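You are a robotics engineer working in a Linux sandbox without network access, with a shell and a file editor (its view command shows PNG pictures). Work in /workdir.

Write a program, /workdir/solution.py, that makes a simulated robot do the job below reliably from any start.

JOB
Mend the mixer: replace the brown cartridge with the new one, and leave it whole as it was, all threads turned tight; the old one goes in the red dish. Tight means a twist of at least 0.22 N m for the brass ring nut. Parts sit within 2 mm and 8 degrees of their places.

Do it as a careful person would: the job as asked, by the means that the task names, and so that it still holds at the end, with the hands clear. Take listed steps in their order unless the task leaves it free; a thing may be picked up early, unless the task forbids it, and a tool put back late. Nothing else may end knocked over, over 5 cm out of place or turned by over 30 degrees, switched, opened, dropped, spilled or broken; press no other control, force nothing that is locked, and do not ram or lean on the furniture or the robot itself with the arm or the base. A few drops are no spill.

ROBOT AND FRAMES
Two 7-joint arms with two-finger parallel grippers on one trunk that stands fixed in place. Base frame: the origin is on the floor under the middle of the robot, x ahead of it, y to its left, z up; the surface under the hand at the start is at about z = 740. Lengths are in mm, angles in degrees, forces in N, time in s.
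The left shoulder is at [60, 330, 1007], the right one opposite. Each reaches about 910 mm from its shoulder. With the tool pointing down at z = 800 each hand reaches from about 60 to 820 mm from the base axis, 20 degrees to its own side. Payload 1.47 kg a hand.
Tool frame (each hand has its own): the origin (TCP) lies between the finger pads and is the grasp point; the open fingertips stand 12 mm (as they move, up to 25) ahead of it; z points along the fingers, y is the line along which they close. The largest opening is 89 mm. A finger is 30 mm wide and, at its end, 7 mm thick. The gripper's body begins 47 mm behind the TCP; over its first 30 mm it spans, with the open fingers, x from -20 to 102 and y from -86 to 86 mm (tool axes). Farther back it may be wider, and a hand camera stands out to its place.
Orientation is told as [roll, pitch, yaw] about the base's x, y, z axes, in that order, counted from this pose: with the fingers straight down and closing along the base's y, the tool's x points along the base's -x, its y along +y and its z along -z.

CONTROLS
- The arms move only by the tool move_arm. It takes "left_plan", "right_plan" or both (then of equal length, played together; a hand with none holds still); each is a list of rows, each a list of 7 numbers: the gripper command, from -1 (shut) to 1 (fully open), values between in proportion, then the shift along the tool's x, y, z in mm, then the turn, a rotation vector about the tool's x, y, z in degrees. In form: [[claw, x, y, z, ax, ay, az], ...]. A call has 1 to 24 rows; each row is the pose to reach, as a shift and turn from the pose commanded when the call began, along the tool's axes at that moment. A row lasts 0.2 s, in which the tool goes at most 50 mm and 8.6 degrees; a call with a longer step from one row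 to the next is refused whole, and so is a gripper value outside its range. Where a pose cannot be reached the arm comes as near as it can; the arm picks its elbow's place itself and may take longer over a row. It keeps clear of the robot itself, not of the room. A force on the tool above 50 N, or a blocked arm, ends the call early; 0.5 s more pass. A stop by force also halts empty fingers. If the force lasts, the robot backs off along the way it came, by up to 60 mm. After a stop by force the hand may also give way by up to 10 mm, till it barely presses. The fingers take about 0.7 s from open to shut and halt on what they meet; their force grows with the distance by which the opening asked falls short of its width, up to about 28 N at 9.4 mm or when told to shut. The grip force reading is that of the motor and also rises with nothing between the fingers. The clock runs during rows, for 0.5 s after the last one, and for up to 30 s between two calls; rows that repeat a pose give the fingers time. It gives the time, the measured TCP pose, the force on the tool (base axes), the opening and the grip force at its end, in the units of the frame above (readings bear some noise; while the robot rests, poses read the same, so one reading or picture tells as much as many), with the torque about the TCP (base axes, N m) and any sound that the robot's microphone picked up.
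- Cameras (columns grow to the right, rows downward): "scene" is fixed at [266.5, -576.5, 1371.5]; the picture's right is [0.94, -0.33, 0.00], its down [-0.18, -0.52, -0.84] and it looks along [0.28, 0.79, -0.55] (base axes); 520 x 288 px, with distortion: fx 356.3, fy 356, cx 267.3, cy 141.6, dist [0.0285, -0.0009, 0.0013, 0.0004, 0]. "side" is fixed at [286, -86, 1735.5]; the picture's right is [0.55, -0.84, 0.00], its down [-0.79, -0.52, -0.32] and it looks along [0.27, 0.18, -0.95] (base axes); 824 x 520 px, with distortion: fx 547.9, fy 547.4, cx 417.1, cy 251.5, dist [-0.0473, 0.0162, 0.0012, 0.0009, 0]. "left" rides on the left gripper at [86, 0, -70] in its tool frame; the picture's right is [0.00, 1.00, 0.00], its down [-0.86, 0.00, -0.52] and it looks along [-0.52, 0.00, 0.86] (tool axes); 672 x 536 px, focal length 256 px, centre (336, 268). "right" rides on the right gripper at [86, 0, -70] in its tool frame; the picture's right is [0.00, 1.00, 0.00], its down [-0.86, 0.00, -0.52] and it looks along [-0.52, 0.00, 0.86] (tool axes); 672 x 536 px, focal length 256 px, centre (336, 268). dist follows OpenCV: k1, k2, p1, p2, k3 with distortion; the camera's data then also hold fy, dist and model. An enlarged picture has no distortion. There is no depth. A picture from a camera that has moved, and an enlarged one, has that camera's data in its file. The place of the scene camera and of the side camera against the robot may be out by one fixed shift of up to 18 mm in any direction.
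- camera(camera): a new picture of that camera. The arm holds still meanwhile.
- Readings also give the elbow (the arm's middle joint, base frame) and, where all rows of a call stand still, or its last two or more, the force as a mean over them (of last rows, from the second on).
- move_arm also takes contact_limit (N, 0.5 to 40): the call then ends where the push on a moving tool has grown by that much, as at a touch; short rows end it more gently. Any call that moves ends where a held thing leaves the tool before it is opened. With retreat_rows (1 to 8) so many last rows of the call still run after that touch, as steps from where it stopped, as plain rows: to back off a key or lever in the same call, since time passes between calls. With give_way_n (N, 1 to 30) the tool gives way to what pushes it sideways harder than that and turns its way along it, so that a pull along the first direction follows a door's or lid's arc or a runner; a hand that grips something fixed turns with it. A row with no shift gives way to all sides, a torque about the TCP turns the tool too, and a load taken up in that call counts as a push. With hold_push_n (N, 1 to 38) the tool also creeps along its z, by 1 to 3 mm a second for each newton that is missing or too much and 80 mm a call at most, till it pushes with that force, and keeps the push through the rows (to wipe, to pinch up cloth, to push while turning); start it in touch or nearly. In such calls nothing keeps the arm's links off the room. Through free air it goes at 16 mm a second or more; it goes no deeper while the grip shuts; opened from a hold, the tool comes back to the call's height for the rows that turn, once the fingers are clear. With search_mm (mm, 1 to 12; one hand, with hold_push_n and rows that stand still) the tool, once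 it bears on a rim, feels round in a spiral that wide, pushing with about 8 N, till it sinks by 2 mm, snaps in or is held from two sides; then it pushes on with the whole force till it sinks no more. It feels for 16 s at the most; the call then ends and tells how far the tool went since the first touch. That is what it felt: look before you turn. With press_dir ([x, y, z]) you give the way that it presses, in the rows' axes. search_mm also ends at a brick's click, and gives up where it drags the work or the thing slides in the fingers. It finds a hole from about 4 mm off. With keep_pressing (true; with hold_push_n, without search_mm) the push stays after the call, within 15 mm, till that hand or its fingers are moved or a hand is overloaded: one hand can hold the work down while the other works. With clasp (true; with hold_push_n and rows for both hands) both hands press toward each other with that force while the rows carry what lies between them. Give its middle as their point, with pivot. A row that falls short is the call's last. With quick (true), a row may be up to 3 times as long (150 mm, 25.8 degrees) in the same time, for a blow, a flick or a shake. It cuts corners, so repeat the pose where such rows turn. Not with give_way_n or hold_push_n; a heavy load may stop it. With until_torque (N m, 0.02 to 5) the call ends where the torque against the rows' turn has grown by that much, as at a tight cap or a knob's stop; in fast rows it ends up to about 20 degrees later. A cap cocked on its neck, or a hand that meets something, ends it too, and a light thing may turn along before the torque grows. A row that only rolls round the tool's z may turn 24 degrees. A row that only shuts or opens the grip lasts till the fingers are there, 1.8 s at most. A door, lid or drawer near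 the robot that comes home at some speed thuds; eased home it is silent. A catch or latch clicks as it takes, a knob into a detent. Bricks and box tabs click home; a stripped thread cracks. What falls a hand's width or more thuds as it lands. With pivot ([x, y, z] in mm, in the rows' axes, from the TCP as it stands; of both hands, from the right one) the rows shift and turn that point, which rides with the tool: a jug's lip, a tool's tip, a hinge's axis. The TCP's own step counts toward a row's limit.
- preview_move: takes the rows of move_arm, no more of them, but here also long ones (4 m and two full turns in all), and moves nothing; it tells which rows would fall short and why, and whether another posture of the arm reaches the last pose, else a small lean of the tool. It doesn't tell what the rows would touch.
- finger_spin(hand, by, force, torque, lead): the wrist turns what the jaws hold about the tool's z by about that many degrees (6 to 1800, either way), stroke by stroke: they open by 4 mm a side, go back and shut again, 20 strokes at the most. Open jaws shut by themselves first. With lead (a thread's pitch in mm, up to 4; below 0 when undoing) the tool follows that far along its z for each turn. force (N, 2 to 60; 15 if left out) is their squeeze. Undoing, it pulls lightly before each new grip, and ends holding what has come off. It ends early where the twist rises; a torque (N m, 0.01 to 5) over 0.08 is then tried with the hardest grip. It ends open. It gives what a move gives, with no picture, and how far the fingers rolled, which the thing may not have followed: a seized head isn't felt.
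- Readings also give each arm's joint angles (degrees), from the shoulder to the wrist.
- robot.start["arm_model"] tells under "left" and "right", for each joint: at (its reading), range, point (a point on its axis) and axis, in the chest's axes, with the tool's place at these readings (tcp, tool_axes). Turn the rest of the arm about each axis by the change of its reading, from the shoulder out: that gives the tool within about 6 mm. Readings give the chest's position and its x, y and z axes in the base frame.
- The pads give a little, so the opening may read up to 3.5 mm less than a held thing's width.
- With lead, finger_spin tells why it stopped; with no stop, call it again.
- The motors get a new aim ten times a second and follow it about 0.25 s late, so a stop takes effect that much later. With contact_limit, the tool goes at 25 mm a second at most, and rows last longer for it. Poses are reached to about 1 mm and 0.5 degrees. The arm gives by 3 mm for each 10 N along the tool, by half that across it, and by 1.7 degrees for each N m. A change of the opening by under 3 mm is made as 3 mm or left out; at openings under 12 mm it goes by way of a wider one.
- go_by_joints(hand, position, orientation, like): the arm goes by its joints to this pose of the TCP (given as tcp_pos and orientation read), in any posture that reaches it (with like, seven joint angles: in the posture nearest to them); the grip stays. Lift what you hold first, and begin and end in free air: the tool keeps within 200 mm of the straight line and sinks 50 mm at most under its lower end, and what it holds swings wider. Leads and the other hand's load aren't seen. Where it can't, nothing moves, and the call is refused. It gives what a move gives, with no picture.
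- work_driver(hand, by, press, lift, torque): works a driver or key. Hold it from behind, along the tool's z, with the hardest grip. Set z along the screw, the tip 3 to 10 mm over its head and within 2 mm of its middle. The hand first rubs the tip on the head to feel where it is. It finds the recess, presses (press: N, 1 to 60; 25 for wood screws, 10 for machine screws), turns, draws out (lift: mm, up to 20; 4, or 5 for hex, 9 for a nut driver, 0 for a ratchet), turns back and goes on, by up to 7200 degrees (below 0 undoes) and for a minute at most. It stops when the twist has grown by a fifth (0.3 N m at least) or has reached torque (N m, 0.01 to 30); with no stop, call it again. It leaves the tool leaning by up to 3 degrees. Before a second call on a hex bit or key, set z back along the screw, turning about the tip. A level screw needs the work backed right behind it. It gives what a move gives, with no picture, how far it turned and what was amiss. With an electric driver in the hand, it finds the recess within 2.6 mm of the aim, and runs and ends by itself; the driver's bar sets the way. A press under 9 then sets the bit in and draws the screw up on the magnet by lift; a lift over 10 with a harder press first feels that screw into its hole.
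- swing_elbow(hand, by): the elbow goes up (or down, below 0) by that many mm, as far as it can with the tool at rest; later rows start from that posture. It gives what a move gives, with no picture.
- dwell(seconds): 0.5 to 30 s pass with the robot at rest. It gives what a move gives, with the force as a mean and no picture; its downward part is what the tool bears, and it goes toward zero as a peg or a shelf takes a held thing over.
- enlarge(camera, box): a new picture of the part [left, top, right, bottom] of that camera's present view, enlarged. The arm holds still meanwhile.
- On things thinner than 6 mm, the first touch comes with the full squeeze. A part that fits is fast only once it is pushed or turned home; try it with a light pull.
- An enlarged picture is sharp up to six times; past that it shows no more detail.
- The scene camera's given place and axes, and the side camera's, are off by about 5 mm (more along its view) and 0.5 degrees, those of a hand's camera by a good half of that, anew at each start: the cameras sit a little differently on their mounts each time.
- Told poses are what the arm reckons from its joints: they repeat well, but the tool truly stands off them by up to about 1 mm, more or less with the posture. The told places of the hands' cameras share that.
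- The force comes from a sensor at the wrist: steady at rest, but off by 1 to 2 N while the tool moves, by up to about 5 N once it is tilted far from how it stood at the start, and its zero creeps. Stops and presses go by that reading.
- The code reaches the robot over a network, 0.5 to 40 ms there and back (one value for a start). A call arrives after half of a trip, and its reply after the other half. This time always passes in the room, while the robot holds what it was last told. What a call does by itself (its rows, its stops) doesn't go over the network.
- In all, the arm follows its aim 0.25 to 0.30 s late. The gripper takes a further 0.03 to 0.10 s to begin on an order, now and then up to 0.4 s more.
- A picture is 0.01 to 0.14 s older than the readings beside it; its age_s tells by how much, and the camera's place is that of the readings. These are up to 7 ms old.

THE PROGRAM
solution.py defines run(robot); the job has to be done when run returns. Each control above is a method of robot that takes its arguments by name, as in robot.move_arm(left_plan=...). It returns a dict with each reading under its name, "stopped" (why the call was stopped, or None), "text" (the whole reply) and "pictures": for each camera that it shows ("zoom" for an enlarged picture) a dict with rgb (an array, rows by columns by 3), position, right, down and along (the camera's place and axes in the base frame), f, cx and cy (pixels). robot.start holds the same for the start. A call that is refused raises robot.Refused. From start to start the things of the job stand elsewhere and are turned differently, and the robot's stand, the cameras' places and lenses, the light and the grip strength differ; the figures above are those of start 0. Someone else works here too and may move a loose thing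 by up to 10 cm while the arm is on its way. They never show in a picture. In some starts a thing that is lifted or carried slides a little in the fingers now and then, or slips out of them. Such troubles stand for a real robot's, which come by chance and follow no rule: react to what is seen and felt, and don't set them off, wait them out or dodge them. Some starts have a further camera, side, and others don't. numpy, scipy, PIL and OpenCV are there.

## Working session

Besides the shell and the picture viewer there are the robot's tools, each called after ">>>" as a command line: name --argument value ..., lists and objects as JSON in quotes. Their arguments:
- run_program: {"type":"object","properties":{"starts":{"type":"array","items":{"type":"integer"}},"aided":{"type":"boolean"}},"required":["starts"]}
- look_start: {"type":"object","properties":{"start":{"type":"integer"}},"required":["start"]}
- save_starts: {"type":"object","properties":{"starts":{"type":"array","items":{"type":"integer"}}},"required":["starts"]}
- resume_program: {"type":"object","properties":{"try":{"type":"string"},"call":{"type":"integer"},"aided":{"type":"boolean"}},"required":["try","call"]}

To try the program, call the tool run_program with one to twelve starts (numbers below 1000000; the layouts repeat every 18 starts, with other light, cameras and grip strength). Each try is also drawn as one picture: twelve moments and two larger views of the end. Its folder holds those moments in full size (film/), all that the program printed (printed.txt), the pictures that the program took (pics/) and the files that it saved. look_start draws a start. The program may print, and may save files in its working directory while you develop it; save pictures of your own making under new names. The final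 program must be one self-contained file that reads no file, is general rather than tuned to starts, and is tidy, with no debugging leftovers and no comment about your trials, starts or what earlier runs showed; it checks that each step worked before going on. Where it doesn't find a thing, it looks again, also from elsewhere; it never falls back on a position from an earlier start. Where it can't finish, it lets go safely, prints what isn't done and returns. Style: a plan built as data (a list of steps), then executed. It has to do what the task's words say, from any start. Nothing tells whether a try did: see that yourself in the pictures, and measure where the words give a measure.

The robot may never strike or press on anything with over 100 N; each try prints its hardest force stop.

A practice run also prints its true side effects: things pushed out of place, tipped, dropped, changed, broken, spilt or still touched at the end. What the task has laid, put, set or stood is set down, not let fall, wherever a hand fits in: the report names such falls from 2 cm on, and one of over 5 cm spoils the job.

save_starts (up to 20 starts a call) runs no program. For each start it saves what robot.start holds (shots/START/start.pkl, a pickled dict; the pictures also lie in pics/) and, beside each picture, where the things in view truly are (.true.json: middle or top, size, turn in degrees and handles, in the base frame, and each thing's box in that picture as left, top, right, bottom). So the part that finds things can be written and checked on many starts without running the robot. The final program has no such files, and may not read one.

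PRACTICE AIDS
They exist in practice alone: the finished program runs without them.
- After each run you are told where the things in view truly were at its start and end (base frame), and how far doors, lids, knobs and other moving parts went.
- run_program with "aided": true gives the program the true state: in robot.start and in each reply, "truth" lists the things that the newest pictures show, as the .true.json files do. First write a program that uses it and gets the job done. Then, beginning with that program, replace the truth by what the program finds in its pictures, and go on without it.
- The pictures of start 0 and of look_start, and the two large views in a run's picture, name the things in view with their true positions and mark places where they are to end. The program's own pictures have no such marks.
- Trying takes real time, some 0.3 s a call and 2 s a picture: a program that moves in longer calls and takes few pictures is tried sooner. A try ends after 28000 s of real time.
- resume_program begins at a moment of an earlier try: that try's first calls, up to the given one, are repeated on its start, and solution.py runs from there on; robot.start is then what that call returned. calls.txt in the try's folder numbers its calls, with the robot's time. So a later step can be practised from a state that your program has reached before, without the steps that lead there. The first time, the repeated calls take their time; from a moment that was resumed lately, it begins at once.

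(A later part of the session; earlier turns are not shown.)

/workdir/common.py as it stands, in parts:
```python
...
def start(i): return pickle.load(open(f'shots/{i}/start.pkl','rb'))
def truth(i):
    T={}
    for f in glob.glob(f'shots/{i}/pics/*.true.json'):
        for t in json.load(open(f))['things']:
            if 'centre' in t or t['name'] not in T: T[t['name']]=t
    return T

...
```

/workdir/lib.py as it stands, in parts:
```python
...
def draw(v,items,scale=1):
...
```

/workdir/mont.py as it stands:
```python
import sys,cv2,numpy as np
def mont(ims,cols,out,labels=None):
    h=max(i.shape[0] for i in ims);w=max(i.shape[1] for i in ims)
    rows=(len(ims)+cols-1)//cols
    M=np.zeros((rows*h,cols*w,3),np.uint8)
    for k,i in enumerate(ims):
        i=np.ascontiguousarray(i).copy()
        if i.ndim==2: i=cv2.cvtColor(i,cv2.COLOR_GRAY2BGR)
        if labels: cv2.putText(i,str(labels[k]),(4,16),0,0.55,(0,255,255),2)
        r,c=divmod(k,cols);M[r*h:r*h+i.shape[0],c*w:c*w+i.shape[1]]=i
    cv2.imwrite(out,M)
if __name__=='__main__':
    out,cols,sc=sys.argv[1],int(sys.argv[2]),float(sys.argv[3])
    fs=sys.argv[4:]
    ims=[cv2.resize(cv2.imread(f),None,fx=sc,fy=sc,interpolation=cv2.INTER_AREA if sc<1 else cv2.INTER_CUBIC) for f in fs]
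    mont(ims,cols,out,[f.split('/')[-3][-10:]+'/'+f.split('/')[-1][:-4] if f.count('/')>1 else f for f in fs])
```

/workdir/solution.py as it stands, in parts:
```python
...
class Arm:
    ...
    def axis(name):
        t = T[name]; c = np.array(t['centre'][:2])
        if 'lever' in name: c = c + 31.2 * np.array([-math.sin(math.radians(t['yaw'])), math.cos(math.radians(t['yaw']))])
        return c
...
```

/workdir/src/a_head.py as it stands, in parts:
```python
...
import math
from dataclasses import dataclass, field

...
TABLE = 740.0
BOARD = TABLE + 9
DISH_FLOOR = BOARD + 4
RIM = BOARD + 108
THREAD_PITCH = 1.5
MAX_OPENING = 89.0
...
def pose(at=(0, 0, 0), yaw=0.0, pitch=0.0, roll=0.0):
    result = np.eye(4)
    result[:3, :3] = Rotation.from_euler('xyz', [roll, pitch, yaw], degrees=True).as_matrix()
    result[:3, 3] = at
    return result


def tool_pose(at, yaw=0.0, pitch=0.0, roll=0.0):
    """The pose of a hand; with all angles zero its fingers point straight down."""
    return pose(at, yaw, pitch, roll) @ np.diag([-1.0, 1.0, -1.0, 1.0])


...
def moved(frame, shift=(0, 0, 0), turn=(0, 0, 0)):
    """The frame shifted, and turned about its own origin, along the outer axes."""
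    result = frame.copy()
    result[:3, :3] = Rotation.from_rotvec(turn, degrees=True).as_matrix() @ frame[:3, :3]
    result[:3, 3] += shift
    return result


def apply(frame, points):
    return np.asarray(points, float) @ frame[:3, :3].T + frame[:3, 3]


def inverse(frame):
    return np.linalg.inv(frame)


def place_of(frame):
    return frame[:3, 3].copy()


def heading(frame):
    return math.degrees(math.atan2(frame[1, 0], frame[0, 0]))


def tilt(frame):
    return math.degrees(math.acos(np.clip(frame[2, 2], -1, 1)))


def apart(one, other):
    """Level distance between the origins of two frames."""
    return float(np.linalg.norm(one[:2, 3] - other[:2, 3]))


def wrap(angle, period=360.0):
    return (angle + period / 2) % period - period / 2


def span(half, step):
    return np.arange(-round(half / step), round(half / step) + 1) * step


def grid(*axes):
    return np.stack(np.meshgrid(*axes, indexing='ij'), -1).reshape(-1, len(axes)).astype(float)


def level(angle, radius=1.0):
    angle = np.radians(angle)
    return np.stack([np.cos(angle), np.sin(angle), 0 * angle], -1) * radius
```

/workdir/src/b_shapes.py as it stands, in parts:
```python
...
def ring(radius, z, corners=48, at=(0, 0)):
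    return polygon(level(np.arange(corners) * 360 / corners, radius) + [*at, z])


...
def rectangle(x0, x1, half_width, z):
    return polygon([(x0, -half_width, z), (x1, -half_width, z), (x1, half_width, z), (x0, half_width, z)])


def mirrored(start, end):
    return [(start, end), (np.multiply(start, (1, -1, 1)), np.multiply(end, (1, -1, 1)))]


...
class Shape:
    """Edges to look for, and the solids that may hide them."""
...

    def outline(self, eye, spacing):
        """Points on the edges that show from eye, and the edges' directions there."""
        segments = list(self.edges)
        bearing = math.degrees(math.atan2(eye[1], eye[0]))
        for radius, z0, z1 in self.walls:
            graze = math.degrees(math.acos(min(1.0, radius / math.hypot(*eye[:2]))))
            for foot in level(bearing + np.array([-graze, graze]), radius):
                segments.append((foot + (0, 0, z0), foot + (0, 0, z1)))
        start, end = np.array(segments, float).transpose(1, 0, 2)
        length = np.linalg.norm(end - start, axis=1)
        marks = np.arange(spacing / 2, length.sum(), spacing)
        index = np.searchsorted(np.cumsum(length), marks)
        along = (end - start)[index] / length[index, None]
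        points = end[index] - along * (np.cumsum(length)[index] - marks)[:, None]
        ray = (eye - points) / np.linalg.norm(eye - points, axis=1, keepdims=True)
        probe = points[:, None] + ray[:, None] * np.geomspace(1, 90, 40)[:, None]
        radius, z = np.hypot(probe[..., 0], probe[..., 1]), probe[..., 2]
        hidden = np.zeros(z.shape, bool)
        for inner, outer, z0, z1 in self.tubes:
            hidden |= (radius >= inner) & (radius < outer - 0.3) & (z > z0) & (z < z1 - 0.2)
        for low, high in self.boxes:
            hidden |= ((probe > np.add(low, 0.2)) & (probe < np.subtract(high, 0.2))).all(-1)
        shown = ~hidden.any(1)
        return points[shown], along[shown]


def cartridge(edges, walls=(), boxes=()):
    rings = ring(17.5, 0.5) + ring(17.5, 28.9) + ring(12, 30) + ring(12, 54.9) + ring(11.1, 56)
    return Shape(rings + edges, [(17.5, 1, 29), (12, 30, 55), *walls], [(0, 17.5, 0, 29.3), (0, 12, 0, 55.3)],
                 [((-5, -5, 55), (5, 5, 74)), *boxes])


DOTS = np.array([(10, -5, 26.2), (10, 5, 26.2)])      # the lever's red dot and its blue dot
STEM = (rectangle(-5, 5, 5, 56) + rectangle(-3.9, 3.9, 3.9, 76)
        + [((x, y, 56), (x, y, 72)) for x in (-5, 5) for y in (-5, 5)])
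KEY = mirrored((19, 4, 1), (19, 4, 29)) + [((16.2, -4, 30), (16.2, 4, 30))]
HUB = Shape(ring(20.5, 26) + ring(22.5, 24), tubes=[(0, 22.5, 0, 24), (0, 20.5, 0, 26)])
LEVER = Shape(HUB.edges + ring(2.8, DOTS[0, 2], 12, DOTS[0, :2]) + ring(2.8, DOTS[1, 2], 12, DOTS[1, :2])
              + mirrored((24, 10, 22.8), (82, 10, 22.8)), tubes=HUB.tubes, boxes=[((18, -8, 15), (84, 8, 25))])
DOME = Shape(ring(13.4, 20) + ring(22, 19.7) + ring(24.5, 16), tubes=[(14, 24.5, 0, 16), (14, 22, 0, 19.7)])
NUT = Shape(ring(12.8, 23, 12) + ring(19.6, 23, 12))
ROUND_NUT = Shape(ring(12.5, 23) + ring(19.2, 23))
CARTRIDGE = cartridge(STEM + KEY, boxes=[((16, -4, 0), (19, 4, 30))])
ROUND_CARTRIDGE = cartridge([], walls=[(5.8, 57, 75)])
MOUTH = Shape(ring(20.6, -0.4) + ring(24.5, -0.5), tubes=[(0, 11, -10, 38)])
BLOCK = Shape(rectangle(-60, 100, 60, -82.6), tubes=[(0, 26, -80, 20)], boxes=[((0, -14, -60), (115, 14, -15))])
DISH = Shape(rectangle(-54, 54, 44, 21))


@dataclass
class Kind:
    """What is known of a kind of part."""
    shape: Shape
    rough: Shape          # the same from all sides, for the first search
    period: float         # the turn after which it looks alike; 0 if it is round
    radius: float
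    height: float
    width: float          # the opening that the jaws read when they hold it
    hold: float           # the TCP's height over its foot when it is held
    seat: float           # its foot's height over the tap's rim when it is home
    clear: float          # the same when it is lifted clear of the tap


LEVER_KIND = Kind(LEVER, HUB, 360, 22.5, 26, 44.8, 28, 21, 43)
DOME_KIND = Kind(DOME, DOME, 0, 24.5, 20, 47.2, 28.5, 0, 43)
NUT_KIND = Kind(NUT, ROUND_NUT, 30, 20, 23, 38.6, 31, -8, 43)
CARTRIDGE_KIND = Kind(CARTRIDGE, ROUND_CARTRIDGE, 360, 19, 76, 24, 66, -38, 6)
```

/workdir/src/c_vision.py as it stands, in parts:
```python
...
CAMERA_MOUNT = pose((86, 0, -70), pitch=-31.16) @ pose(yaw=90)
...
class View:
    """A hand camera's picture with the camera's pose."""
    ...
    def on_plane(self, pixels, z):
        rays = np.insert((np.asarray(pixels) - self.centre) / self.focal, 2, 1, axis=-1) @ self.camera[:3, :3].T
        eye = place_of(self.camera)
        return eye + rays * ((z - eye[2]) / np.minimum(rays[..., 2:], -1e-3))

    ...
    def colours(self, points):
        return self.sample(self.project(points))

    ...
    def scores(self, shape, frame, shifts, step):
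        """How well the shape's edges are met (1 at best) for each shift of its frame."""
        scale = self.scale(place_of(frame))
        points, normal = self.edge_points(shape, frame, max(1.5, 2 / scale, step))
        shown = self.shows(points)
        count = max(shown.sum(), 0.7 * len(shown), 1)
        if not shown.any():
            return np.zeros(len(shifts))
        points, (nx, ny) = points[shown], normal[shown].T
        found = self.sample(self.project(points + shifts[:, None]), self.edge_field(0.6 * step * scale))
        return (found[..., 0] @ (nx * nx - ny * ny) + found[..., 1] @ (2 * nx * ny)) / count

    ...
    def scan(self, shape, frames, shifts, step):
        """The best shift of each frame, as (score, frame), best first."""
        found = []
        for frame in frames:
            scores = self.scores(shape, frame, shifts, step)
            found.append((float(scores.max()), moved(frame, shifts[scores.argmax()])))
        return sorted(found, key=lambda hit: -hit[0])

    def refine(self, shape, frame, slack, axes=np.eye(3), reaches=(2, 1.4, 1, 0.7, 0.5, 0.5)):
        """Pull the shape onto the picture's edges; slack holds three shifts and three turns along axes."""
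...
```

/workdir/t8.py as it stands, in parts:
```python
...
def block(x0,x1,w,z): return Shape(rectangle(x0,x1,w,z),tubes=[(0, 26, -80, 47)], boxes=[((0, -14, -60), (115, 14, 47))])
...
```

```bash
cd /workdir; python - <<'E'
s=open('src/b_shapes.py').read()
s=s[:s.index("DOTS = np.array")]+'''DOTS = np.array([(10, -5, 26.2), (10, 5, 26.2)])      # the lever's red dot and its blue dot
KEY_SPOTS = np.array([(17.8, -2, 30), (17.8, 2, 30), (19, 0, 8), (19, 0, 16), (19, 0, 24)])
SHOULDER_SPOTS = level(np.arange(0, 360, 45), 14.5) + (0, 0, 30)
STEM_EDGES = (rectangle(-5, 5, 5, 56) + rectangle(-3.9, 3.9, 3.9, 76)
              + [((x, y, 56), (x, y, 72)) for x in (-5, 5) for y in (-5, 5)])
KEY_EDGES = mirrored((19, 4, 1), (19, 4, 29)) + [((16.2, -4, 30), (16.2, 4, 30))]

DOT_RINGS = Shape(ring(2.8, DOTS[0, 2], 12, DOTS[0, :2]) + ring(2.8, DOTS[1, 2], 12, DOTS[1, :2]))
HUB = Shape(ring(20.5, 26) + ring(22.5, 24), tubes=[(0, 22.5, 0, 24), (0, 20.5, 0, 26)])
LEVER = Shape(HUB.edges + DOT_RINGS.edges + mirrored((24, 10, 22.8), (82, 10, 22.8)),
              tubes=HUB.tubes, boxes=[((18, -8, 15), (84, 8, 25))])
DOME = Shape(ring(13.4, 20) + ring(22, 19.7) + ring(24.5, 16), tubes=[(14, 24.5, 0, 16), (14, 22, 0, 19.7)])
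NUT = Shape(ring(12.7, 22.3, 12) + ring(19.9, 22.6, 12) + ring(20.2, 7.6),
            tubes=[(13.4, 19.2, 8, 22), (13.4, 20.2, 0, 7.6)])
ROUND_NUT = Shape(ring(12.4, 22.3) + ring(19.5, 22.6))
CARTRIDGE = cartridge(STEM_EDGES + KEY_EDGES, boxes=[((16, -4, 0), (19, 4, 30))])
ROUND_CARTRIDGE = cartridge([], walls=[(5.8, 57, 75)])
STEM = Shape(STEM_EDGES, boxes=CARTRIDGE.boxes)
MOUTH = Shape(ring(20.6, -0.4) + ring(24.5, -0.5))
SEATED_CARTRIDGE = Shape(ring(12, 54.9) + ring(11.1, 56) + STEM_EDGES + ring(20.6, 37.6) + ring(24.5, 37.5),
                         [(12, 38, 55)], CARTRIDGE.tubes, CARTRIDGE.boxes)
BLOCK = Shape(rectangle(-60, 100, 60, -82.6), tubes=[(0, 26, -80, 20)], boxes=[((0, -14, -60), (115, 14, -15))])
DISH = Shape(rectangle(-54, 54, 44, 21))
BOARD_TOP = Shape(rectangle(-100, 100, 265, 0))


@dataclass
class Kind:
    """What is known of a kind of part."""
    shape: Shape
    rough: Shape          # the same from all sides, for the first search
    bulk: list            # (x0, x1, radius, z0, z1): the room that it takes
    period: float         # the turn after which it looks alike; 0 if it is round
    spins: range          # turns of the hand about it at which the jaws can take it
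    width: float          # the opening that the jaws read when they hold it
    tips: float           # the fingertips' height over its foot when it is held
    seat: float           # its foot's height over the tap's rim when it is home,
    rest: float           # when it has been put on but not yet made fast,
    gate: float           # just before it enters the close fit,
    clear: float          # and when it is lifted clear of the tap
    pull: float           # the force that may be used to lift it off

    @property
    def height(self):
        return max(block[4] for block in self.bulk)


LEVER_KIND = Kind(LEVER, HUB, [(0, 0, 22.5, 0, 26), (25, 75, 11, 14, 26)], 360, range(-30, 31, 15),
                  width=44.8, tips=4.5, seat=21, rest=22, gate=36, clear=44, pull=16)
DOME_KIND = Kind(DOME, DOME, [(0, 0, 24.5, 0, 20)], 0, range(-180, 180, 15),
                 width=47.2, tips=5, seat=0, rest=1, gate=19, clear=44, pull=16)
NUT_KIND = Kind(NUT, ROUND_NUT, [(0, 0, 20.5, 0, 23)], 30, range(-180, 180, 30),
                width=38.6, tips=7, seat=-8, rest=-3.5, gate=21, clear=44, pull=7)
CARTRIDGE_KIND = Kind(CARTRIDGE, ROUND_CARTRIDGE, [(0, 0, 19, 0, 30), (0, 0, 12, 30, 76)], 360, range(-180, 180, 15),
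                      width=24, tips=41, seat=-38, rest=-38, gate=-6, clear=7, pull=9)
LYING_AXIS = 17.5


@dataclass
class Part:
    name: str
    kind: Kind
    blue: bool = False
    pose: np.ndarray = None
    fast: bool = False


'''
open('src/b_shapes.py','w').write(s)
s=open('src/c_vision.py').read()
s=s.replace('''        shown = self.shows(points)
        count = max(shown.sum(), 0.7 * len(shown), 1)
''','''        shown = self.shows(points) | (np.abs(shifts).max() > 15)
        count = max(shown.sum(), 0.7 * len(shown), 1)
''')
s=s.replace('''    def outline(''','''    def outline(''')
open('src/c_vision.py','w').write(s)
s=open('src/b_shapes.py').read()
old=s[s.index("        ray = (eye - points)"):s.index("def cartridge(")]
new='''        shown = self.shows(points, eye)
        return points[shown], along[shown]

    def shows(self, points, eye):
        ray = (eye - points) / np.linalg.norm(eye - points, axis=1, keepdims=True)
        probe = points[:, None] + ray[:, None] * np.geomspace(1, 90, 40)[:, None]
        radius, z = np.hypot(probe[..., 0], probe[..., 1]), probe[..., 2]
        hidden = np.zeros(z.shape, bool)
        for inner, outer, z0, z1 in self.tubes:
            hidden |= (radius >= inner) & (radius < outer - 0.3) & (z > z0) & (z < z1 - 0.2)
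        for low, high in self.boxes:
            hidden |= ((probe > np.add(low, 0.2)) & (probe < np.subtract(high, 0.2))).all(-1)
        return ~hidden.any(1)


'''
open('src/b_shapes.py','w').write(s.replace(old,new))
s=open('src/a_head.py').read()
s=s.replace('''def apart(one''','''def lies(frame):
    return tilt(frame) > 45


def axis_heading(frame):
    """The way that a lying part's top points."""
    return math.degrees(math.atan2(frame[1, 2], frame[0, 2]))


def raised(frame, height):
    result = frame.copy()
    result[..., 2, 3] += height
    return result


def turn_between(one, other):
    """The rotation vector that turns one frame into the other, along the outer axes."""
    return Rotation.from_matrix(other[:3, :3] @ one[:3, :3].T).as_rotvec(degrees=True)


def differ(one, other, shift, turn):
    return (np.linalg.norm(place_of(other) - place_of(one)) > shift
            or np.linalg.norm(turn_between(one, other)) > turn)


def straight(start, goal, step=40.0, turn=8.0):
    """Poses from start to goal, at most step and turn apart."""
    shift, rotation = place_of(goal) - place_of(start), turn_between(start, goal)
    count = math.ceil(max(np.linalg.norm(shift) / step, np.linalg.norm(rotation) / turn, 1))
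    return [moved(start, shift * k / count, rotation * k / count) for k in range(1, count + 1)]


def apart(one''').replace("from dataclasses import dataclass, field","from dataclasses import dataclass")
s=s.replace('''DISH_FLOOR = BOARD + 4
''','''DISH_FLOOR = BOARD + 4
BLOCK_TOP = BOARD + 26
''')
open('src/a_head.py','w').write(s)
E
cat > src/d_find.py <<'E'
# ---------------------------------------------------------------- finding things in a view
# Each finder gives a score and a pose.

SURE = 0.55


def redness(rgb):
    return (rgb[..., 0] - np.maximum(rgb[..., 1], rgb[..., 2])) / (rgb.sum(-1) + 40)


def blueness(rgb):
    return (rgb[..., 1] + rgb[..., 2] - 2 * rgb[..., 0]) / (rgb.sum(-1) + 40)


def best(hits):
    return max(hits, key=lambda hit: hit[0], default=(0.0, None))


def flat_shifts(half, step):
    return grid(span(half, step), span(half, step), [0])


def patches(view, mask, z, least):
    """Level frames on the mask's patches of at least that area, long side along x, largest first."""
    mask = cv2.morphologyEx(mask.astype(np.uint8), cv2.MORPH_OPEN, np.ones((3, 3), np.uint8))
    found = []
    for outline in cv2.findContours(mask, cv2.RETR_EXTERNAL, cv2.CHAIN_APPROX_NONE)[0]:
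        points = view.on_plane(outline[:, 0], z)[:, :2].astype(np.float32)
        middle, (length, width), angle = cv2.minAreaRect(points)
        if least < cv2.contourArea(points) and max(length, width) < 700 and np.abs(points).max() < 1300:
            found.append((cv2.contourArea(points), pose((*middle, z), angle + 90 * (width > length))))
    return [frame for _, frame in sorted(found, key=lambda patch: -patch[0])]


def find_flat(view, shape, guess, reach, turn):
    """A large level thing within reach and turn of the guess."""
    frame = guess
    for half, step, sweep, twist in ((reach, 4, turn, 3), (4, 1, 3, 1)):
        frames = [frame @ pose(yaw=yaw) for yaw in span(sweep, twist)]
        frame = view.scan(shape, frames, flat_shifts(half, step), step)[0][1]
    frame = view.refine(shape, frame, (5, 5, 0.01, 0.01, 0.01, 5))
    return float(view.scores(shape, frame, np.zeros((1, 3)), 1.5)[0]), frame


def find_board(view):
    rgb = cv2.GaussianBlur(view.rgb, (0, 0), 1.5)
    hits = []
    for patch in patches(view, (blueness(rgb) > 0.12) & (rgb[..., 2] > rgb[..., 0] * 1.25), BOARD, 12000)[:3]:
        facing = wrap(heading(patch) + 90, 180) + 180
        hits.append(find_flat(view, BOARD_TOP, pose(place_of(patch), facing), 180, 9))
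    return best(hits)


def find_dish(view):
    hits = []
    for patch in patches(view, redness(cv2.GaussianBlur(view.rgb, (0, 0), 1.5)) > 0.17, BOARD + 15, 700)[:3]:
        for z in (BOARD, TABLE):
            score, frame = find_flat(view, DISH, pose((*place_of(patch)[:2], z), heading(patch)), 48, 90)
            inside = apply(frame, grid([-40, 0, 40], [-32, 32], [12]))
            if np.median(redness(view.colours(inside))) > 0.06:
                hits.append((score - 0.05 * (z == TABLE), frame))
    return best(hits)


def has_its_colours(view, part, frame):
    if part.kind is LEVER_KIND:
        red, blue = blueness(view.colours(apply(frame, DOTS)))
        return blue - red > 0.08
    if part.kind is CARTRIDGE_KIND:
        return (np.median(blueness(view.colours(apply(frame, SHOULDER_SPOTS)))) > 0.2) == part.blue
    return True


def turned_to_key(view, frame):
    """Of a cartridge's four turns with the same square stem, the one that has the red key at x."""
    def evidence(turned):
        spots = apply(turned, KEY_SPOTS)
        shown = view.shows(spots) & CARTRIDGE.shows(KEY_SPOTS, apply(inverse(turned), place_of(view.camera)))
        if not shown.any():
            return 0.06
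        return np.percentile(redness(view.colours(spots[shown])), 75) - max(body, 0) + 0.04 * (shown.sum() < 3)

    body = np.median(redness(view.colours(apply(frame, SHOULDER_SPOTS))))
    return max((frame @ pose(yaw=yaw) for yaw in (0, 90, 180, 270)), key=evidence)


def find_part(view, part, guess, rise=0.0):
    """A part that stands or lies close to the guess; with rise, its height may be that much off too."""
    kind = part.kind
    heights = span(rise, 1.5)
    slack = (5, 5, 0.2 + rise, 0.1, 0.1, 5 if lies(guess) else 0.001)
    frames = [guess]
    if lies(guess):
        middle = apply(guess, (0, 0, 30))
        frames = [moved(guess, turn=(0, 0, yaw)) for yaw in span(15, 3)]
        frames = [moved(frame, middle - apply(frame, (0, 0, 30))) for frame in frames]
    shifts = grid(span(9, 1), span(9, 1), heights)
    frame = view.refine(kind.rough, view.scan(kind.rough, frames, shifts, 1)[0][1], slack)
    if kind.period:
        period, shape = (90, STEM) if kind is CARTRIDGE_KIND else (kind.period, kind.shape)
        frames = [frame @ pose(yaw=yaw) for yaw in span(period / 2, 3)]
        frame = view.scan(shape, frames, flat_shifts(2, 0.7), 0.7)[0][1]
        if kind is CARTRIDGE_KIND:
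            frame = turned_to_key(view, frame)
        frame = view.refine(kind.shape, frame, slack[:5] + (5,))
    return view.score(kind.shape, frame) * has_its_colours(view, part, frame), frame


def find_seated(view, shape, guess, period, rise=0.0):
    """A shape on the tap's axis."""
    frames = [guess @ pose(yaw=yaw) for yaw in span(min(period / 2, 15), 3)]
    shifts = grid(span(7, 1), span(7, 1), span(rise, 1))
    fits = [view.refine(shape, frame, (5, 5, 0.1 + rise, 0.05, 0.05, 5 if period else 0.001))
            for _, frame in view.scan(shape, frames, shifts, 1)[:2]]
    return best((view.score(shape, fit), fit) for fit in fits)


def find_in_hand(view, kind, expected):
    """A held part, given where it would be had it not slid."""
    axes = view.tool[:3, :3]
    middle = (0, 0, kind.height * 0.75)
    for swing, spin, slide in ((12, 12, 8), (28, 42, 14)):
        frames = [moved(expected @ pose(yaw=yaw), turn=axes[:, 1] * pitch)
                  for yaw in span(min(spin, kind.period / 2), 6) for pitch in span(swing, 4)]
        frames = [moved(frame, apply(expected, middle) - apply(frame, middle)) for frame in frames]
        shifts = grid(span(slide, 1), span(1, 1), span(slide, 1)) @ axes.T
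        fits = [view.refine(kind.shape, frame, (5, 1, 5, 1, 5, 5 if kind.period else 0.001), axes)
                for _, frame in view.scan(kind.shape, frames, shifts, 1)[:4]]
        score, frame = best((view.score(kind.shape, fit), fit) for fit in fits)
        if score > SURE:
            break
    return score, frame


def candidates(view, part, around, reach, floor):
    """Likely poses of a part within reach of a place; floor tells what is under a point."""
    stances = [pose(yaw=heading(around))]
    if part.kind is CARTRIDGE_KIND:
        stances += [pose((0, 0, LYING_AXIS), yaw, 90) for yaw in range(0, 360, 15)]
    hits = []
    for cell in flat_shifts(reach, 60) + place_of(around) * (1, 1, 0):
        shifts = flat_shifts(30, 2)
        floors = np.stack([floor(cell + shifts + margin) for margin in level(np.arange(0, 360, 90), 7)])
        for z, stance in itertools.product(np.unique(floors), stances):
            frame, open_ = moved(stance, cell + (0, 0, z)), (floors == z).any(0)
            if part.kind is CARTRIDGE_KIND:
                tint = blueness(view.colours(apply(frame, SHOULDER_SPOTS[::2]) + shifts[:, None]))
                open_ &= (tint > 0.3 if part.blue else tint < -0.1).sum(1) >= 2
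            if open_.any():
                hits += view.scan(part.kind.rough, [frame], shifts[open_], 2)
    chosen = []
    for score, frame in sorted(hits, key=lambda hit: -hit[0]):
        if score > 0.3 and len(chosen) < 4 and all(differ(frame, other, 8, 20) for other in chosen):
            chosen.append(frame)
    return chosen


E
cat > t11.py <<'E'
from lib import *
import time
ims=[];lab=[]
for i in range(18):
    s=common.start(i);T=common.truth(i);ax=np.array(T['chrome dome cover']['centre'])*(1,1,0)
    for side in('left','right'):
        o=s[side+'_orientation'];v=View(s['pictures'][side],tool_pose(s[side+'_tcp_pos'],o[2],o[1],o[0]),CAMERA_MOUNT,89)
        t0=time.time();sc,f=find_board(v);t1=time.time();sd,fd=find_dish(v);t2=time.time()
        d=T['red dish'];dc=np.array(d.get('centre',d.get('top')))
        def floor(P): return np.where((np.abs(P[...,0]-ax[0]+22)<105)&(np.abs(P[...,1]-ax[1])<270),BOARD,TABLE)
        C=candidates(v,Part('n',CARTRIDGE_KIND,True),pose(ax),300,floor);t3=time.time()
        c=np.array(T['new cartridge']['centre'])
        print(i,side[0],'board %.2f'%sc,None if f is None else (place_of(f)-ax,round(heading(f),1)),'dish %.2f'%sd,None if fd is None else (place_of(fd)-dc,round(heading(fd))),'new',[int(np.linalg.norm(apply(k,(0,0,38))-c)) for k in C],'%.1f %.1f %.1f'%(t1-t0,t2-t1,t3-t2))
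        if side=='right' and i in(0,3,4,8,9,17): ims.append(draw(v,[(BOARD_TOP,f),(DISH,fd)]+[(ROUND_CARTRIDGE,k) for k in C[:1]]))
mont(ims,3,'v/m.png')
E
time python t11.py
```

```text
0 l board 0.81 (array([-20.59,  -0.51, 749.  ]), 180.0) dish 0.83 (array([  0.26,   0.04, -11.  ]), 180) new [1, 21, 29, 24] 2.0 0.6 2.1
0 r board 0.80 (array([-27.92,  -3.11, 748.99]), 179.3) dish 0.84 (array([ -4.75,   0.9 , -11.  ]), 179) new [5, 27, 21, 46] 1.9 0.6 4.3
1 l board 0.76 (array([-23.73,   2.5 , 749.  ]), -179.3) dish 0.73 (array([ -7.85,   6.97, -20.  ]), 1) new [] 1.8 0.5 1.9
1 r board 0.85 (array([-22.  ,  -2.35, 748.99]), 179.8) dish 0.84 (array([ -3.4 ,  -0.32, -11.  ]), -180) new [12, 2, 29, 42] 1.8 0.6 2.5
2 l board 0.79 (array([-23.71,  -3.84, 749.  ]), 179.9) dish 0.80 (array([  0.98,   4.18, -11.  ]), -180) new [31, 27, 4] 2.0 0.7 2.4
2 r board 0.79 (array([-17.84,  -1.63, 748.99]), 179.7) dish 0.84 (array([  0.86,   0.8 , -11.  ]), 180) new [2, 28, 30, 30] 2.2 0.7 2.4
3 l board 0.71 (array([-24.6 ,   1.04, 748.99]), -179.5) dish 0.86 (array([-3.06,  4.52, -4.  ]), 103) new [26] 2.2 0.7 2.3
3 r board 0.69 (array([-18.42,  -3.8 , 749.  ]), -179.9) dish 0.82 (array([-1.29,  1.57, -4.  ]), 103) new [30, 13, 2, 31] 2.1 0.7 2.6
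4 l board 0.79 (array([-21.92,  -2.74, 748.99]), 179.8) dish 0.56 (array([-3.57,  0.06, -4.  ]), 171) new [] 1.9 0.7 2.0
4 r board 0.84 (array([-17.73,  -1.54, 749.  ]), 179.8) dish 0.83 (array([ 1.16, -2.64, -4.  ]), 173) new [3, 13, 50, 13] 1.9 0.6 2.4
5 l board 0.82 (array([-21.88,  -1.06, 749.  ]), 179.9) dish 0.83 (array([ -1.46,   0.81, -11.  ]), 0) new [3, 29, 25, 25] 2.1 0.7 2.4
5 r board 0.83 (array([-22.38,   0.67, 749.01]), 179.9) dish 0.86 (array([ -2.07,   1.55, -11.  ]), -180) new [1, 193, 179] 2.1 0.7 2.8
6 l board 0.81 (array([-20.62,   1.41, 749.  ]), -179.6) dish 0.79 (array([ -0.43,  -3.39, -11.  ]), 0) new [] 2.0 0.7 2.4
6 r board 0.91 (array([-24.02,   0.34, 749.  ]), 179.6) dish 0.78 (array([ -3.35,  -2.16, -11.  ]), 180) new [4, 23, 14, 21] 1.7 0.6 2.3
7 l board 0.84 (array([-17.94,  -5.36, 749.  ]), 179.9) dish 0.82 (array([  0.58,   0.07, -11.  ]), 179) new [6, 21] 2.0 0.6 2.0
7 r board 0.79 (array([-22.53,  -1.57, 748.99]), -179.9) dish 0.84 (array([ -0.61,  -0.41, -11.  ]), 0) new [3] 1.9 0.6 2.0
8 l board 0.81 (array([-20.93,   0.58, 748.99]), 179.8) dish 0.83 (array([ -1.26,   3.04, -11.  ]), 180) new [2, 46, 36, 27] 1.9 0.6 2.4
8 r board 0.83 (array([-26.72,  -0.66, 748.99]), -179.7) dish 0.86 (array([ -4.89,   1.12, -11.  ]), 0) new [4, 33, 49, 41] 2.2 0.7 2.4
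9 l board 0.80 (array([-25.3 ,  -0.85, 749.  ]), 180.0) dish 0.82 (array([ -3.96,  -2.27, -11.  ]), -180) new [] 2.1 0.8 3.0
9 r board 0.81 (array([-22.08,  -2.33, 749.01]), 180.0) dish 0.81 (array([ -0.75,  -4.43, -11.  ]), 180) new [12, 5, 30, 60] 2.3 0.8 2.4
10 l board 0.77 (array([-21.07,   1.29, 749.  ]), 180.0) dish 0.83 (array([ -4.86,   6.43, -11.  ]), 180) new [] 2.2 0.7 2.1
10 r board 0.85 (array([-24.57,  -1.03, 748.99]), -179.7) dish 0.86 (array([ -3.76,  -1.85, -11.  ]), 180) new [12, 2, 28, 42] 2.2 0.7 2.4
11 l board 0.81 (array([-21.92,  -5.46, 749.  ]), -179.9) dish 0.79 (array([  7.33,  -7.58, -20.  ]), 0) new [70, 51] 1.9 0.6 2.4
11 r board 0.88 (array([-28.16,  -2.73, 748.99]), -179.9) dish 0.83 (array([ -4.87,  -1.15, -11.  ]), 180) new [7, 25, 31, 38] 1.9 0.7 2.6
12 l board 0.76 (array([-29.66,  -4.59, 749.  ]), 180.0) dish 0.80 (array([-5.33,  6.43, -4.  ]), 180) new [28] 2.4 0.7 2.0
12 r board 0.86 (array([-19.54,  -1.6 , 749.  ]), 180.0) dish 0.82 (array([-2.27,  0.94, -4.  ]), -180) new [3, 31, 15, 32] 1.8 0.6 2.2
13 l board 0.78 (array([-25.81,   1.1 , 749.  ]), 179.9) dish 0.81 (array([ -5.91,   2.3 , -11.  ]), 180) new [5, 27, 13, 41] 2.0 0.7 2.0
13 r board 0.86 (array([-20.09,  -1.87, 749.  ]), 179.9) dish 0.83 (array([ -2.07,   0.12, -11.  ]), -179) new [30, 14, 6, 44] 1.9 0.6 1.8
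14 l board 0.81 (array([-19.68,  -3.89, 749.  ]), -179.8) dish 0.83 (array([  0.34,  -2.19, -11.  ]), 180) new [] 2.1 0.7 2.4
14 r board 0.85 (array([-19.67,   9.06, 749.  ]), 180.0) dish 0.86 (array([  1.19,   3.4 , -11.  ]), 178) new [2, 33, 31, 20] 2.2 0.7 2.6
15 l board 0.75 (array([-19.52,  -0.99, 749.  ]), -179.7) dish 0.24 (array([-33.24,  -3.69,  -4.  ]), -35) new [21] 2.0 0.6 2.2
15 r board 0.80 (array([-26.18,  -5.25, 748.99]), 179.7) dish 0.83 (array([-6.48, -4.14, -4.  ]), 13) new [8, 25, 37, 23] 1.7 0.5 1.9
16 l board 0.76 (array([-22.71,   1.78, 749.  ]), 180.0) dish 0.84 (array([ -1.52,  -7.63, -11.  ]), -180) new [7, 31] 1.8 0.5 1.8
16 r board 0.83 (array([-20.23,   7.39, 749.  ]), 179.9) dish 0.85 (array([ -0.97,   3.29, -11.  ]), -180) new [1, 30] 1.9 0.8 3.0
17 l board 0.85 (array([-25.71,  -2.25, 749.  ]), 179.6) dish 0.73 (array([-18.18,   1.83,  -4.  ]), 178) new [6, 20, 75, 58] 1.9 0.5 1.7
17 r board 0.90 (array([-21.68,  -0.64, 748.99]), -180.0) dish 0.84 (array([-2.18, -1.86, -4.  ]), -1) new [1, 17, 11, 45] 1.6 0.5 1.8
real	2m59.708s
user	3m7.790s
sys	0m20.573s
```

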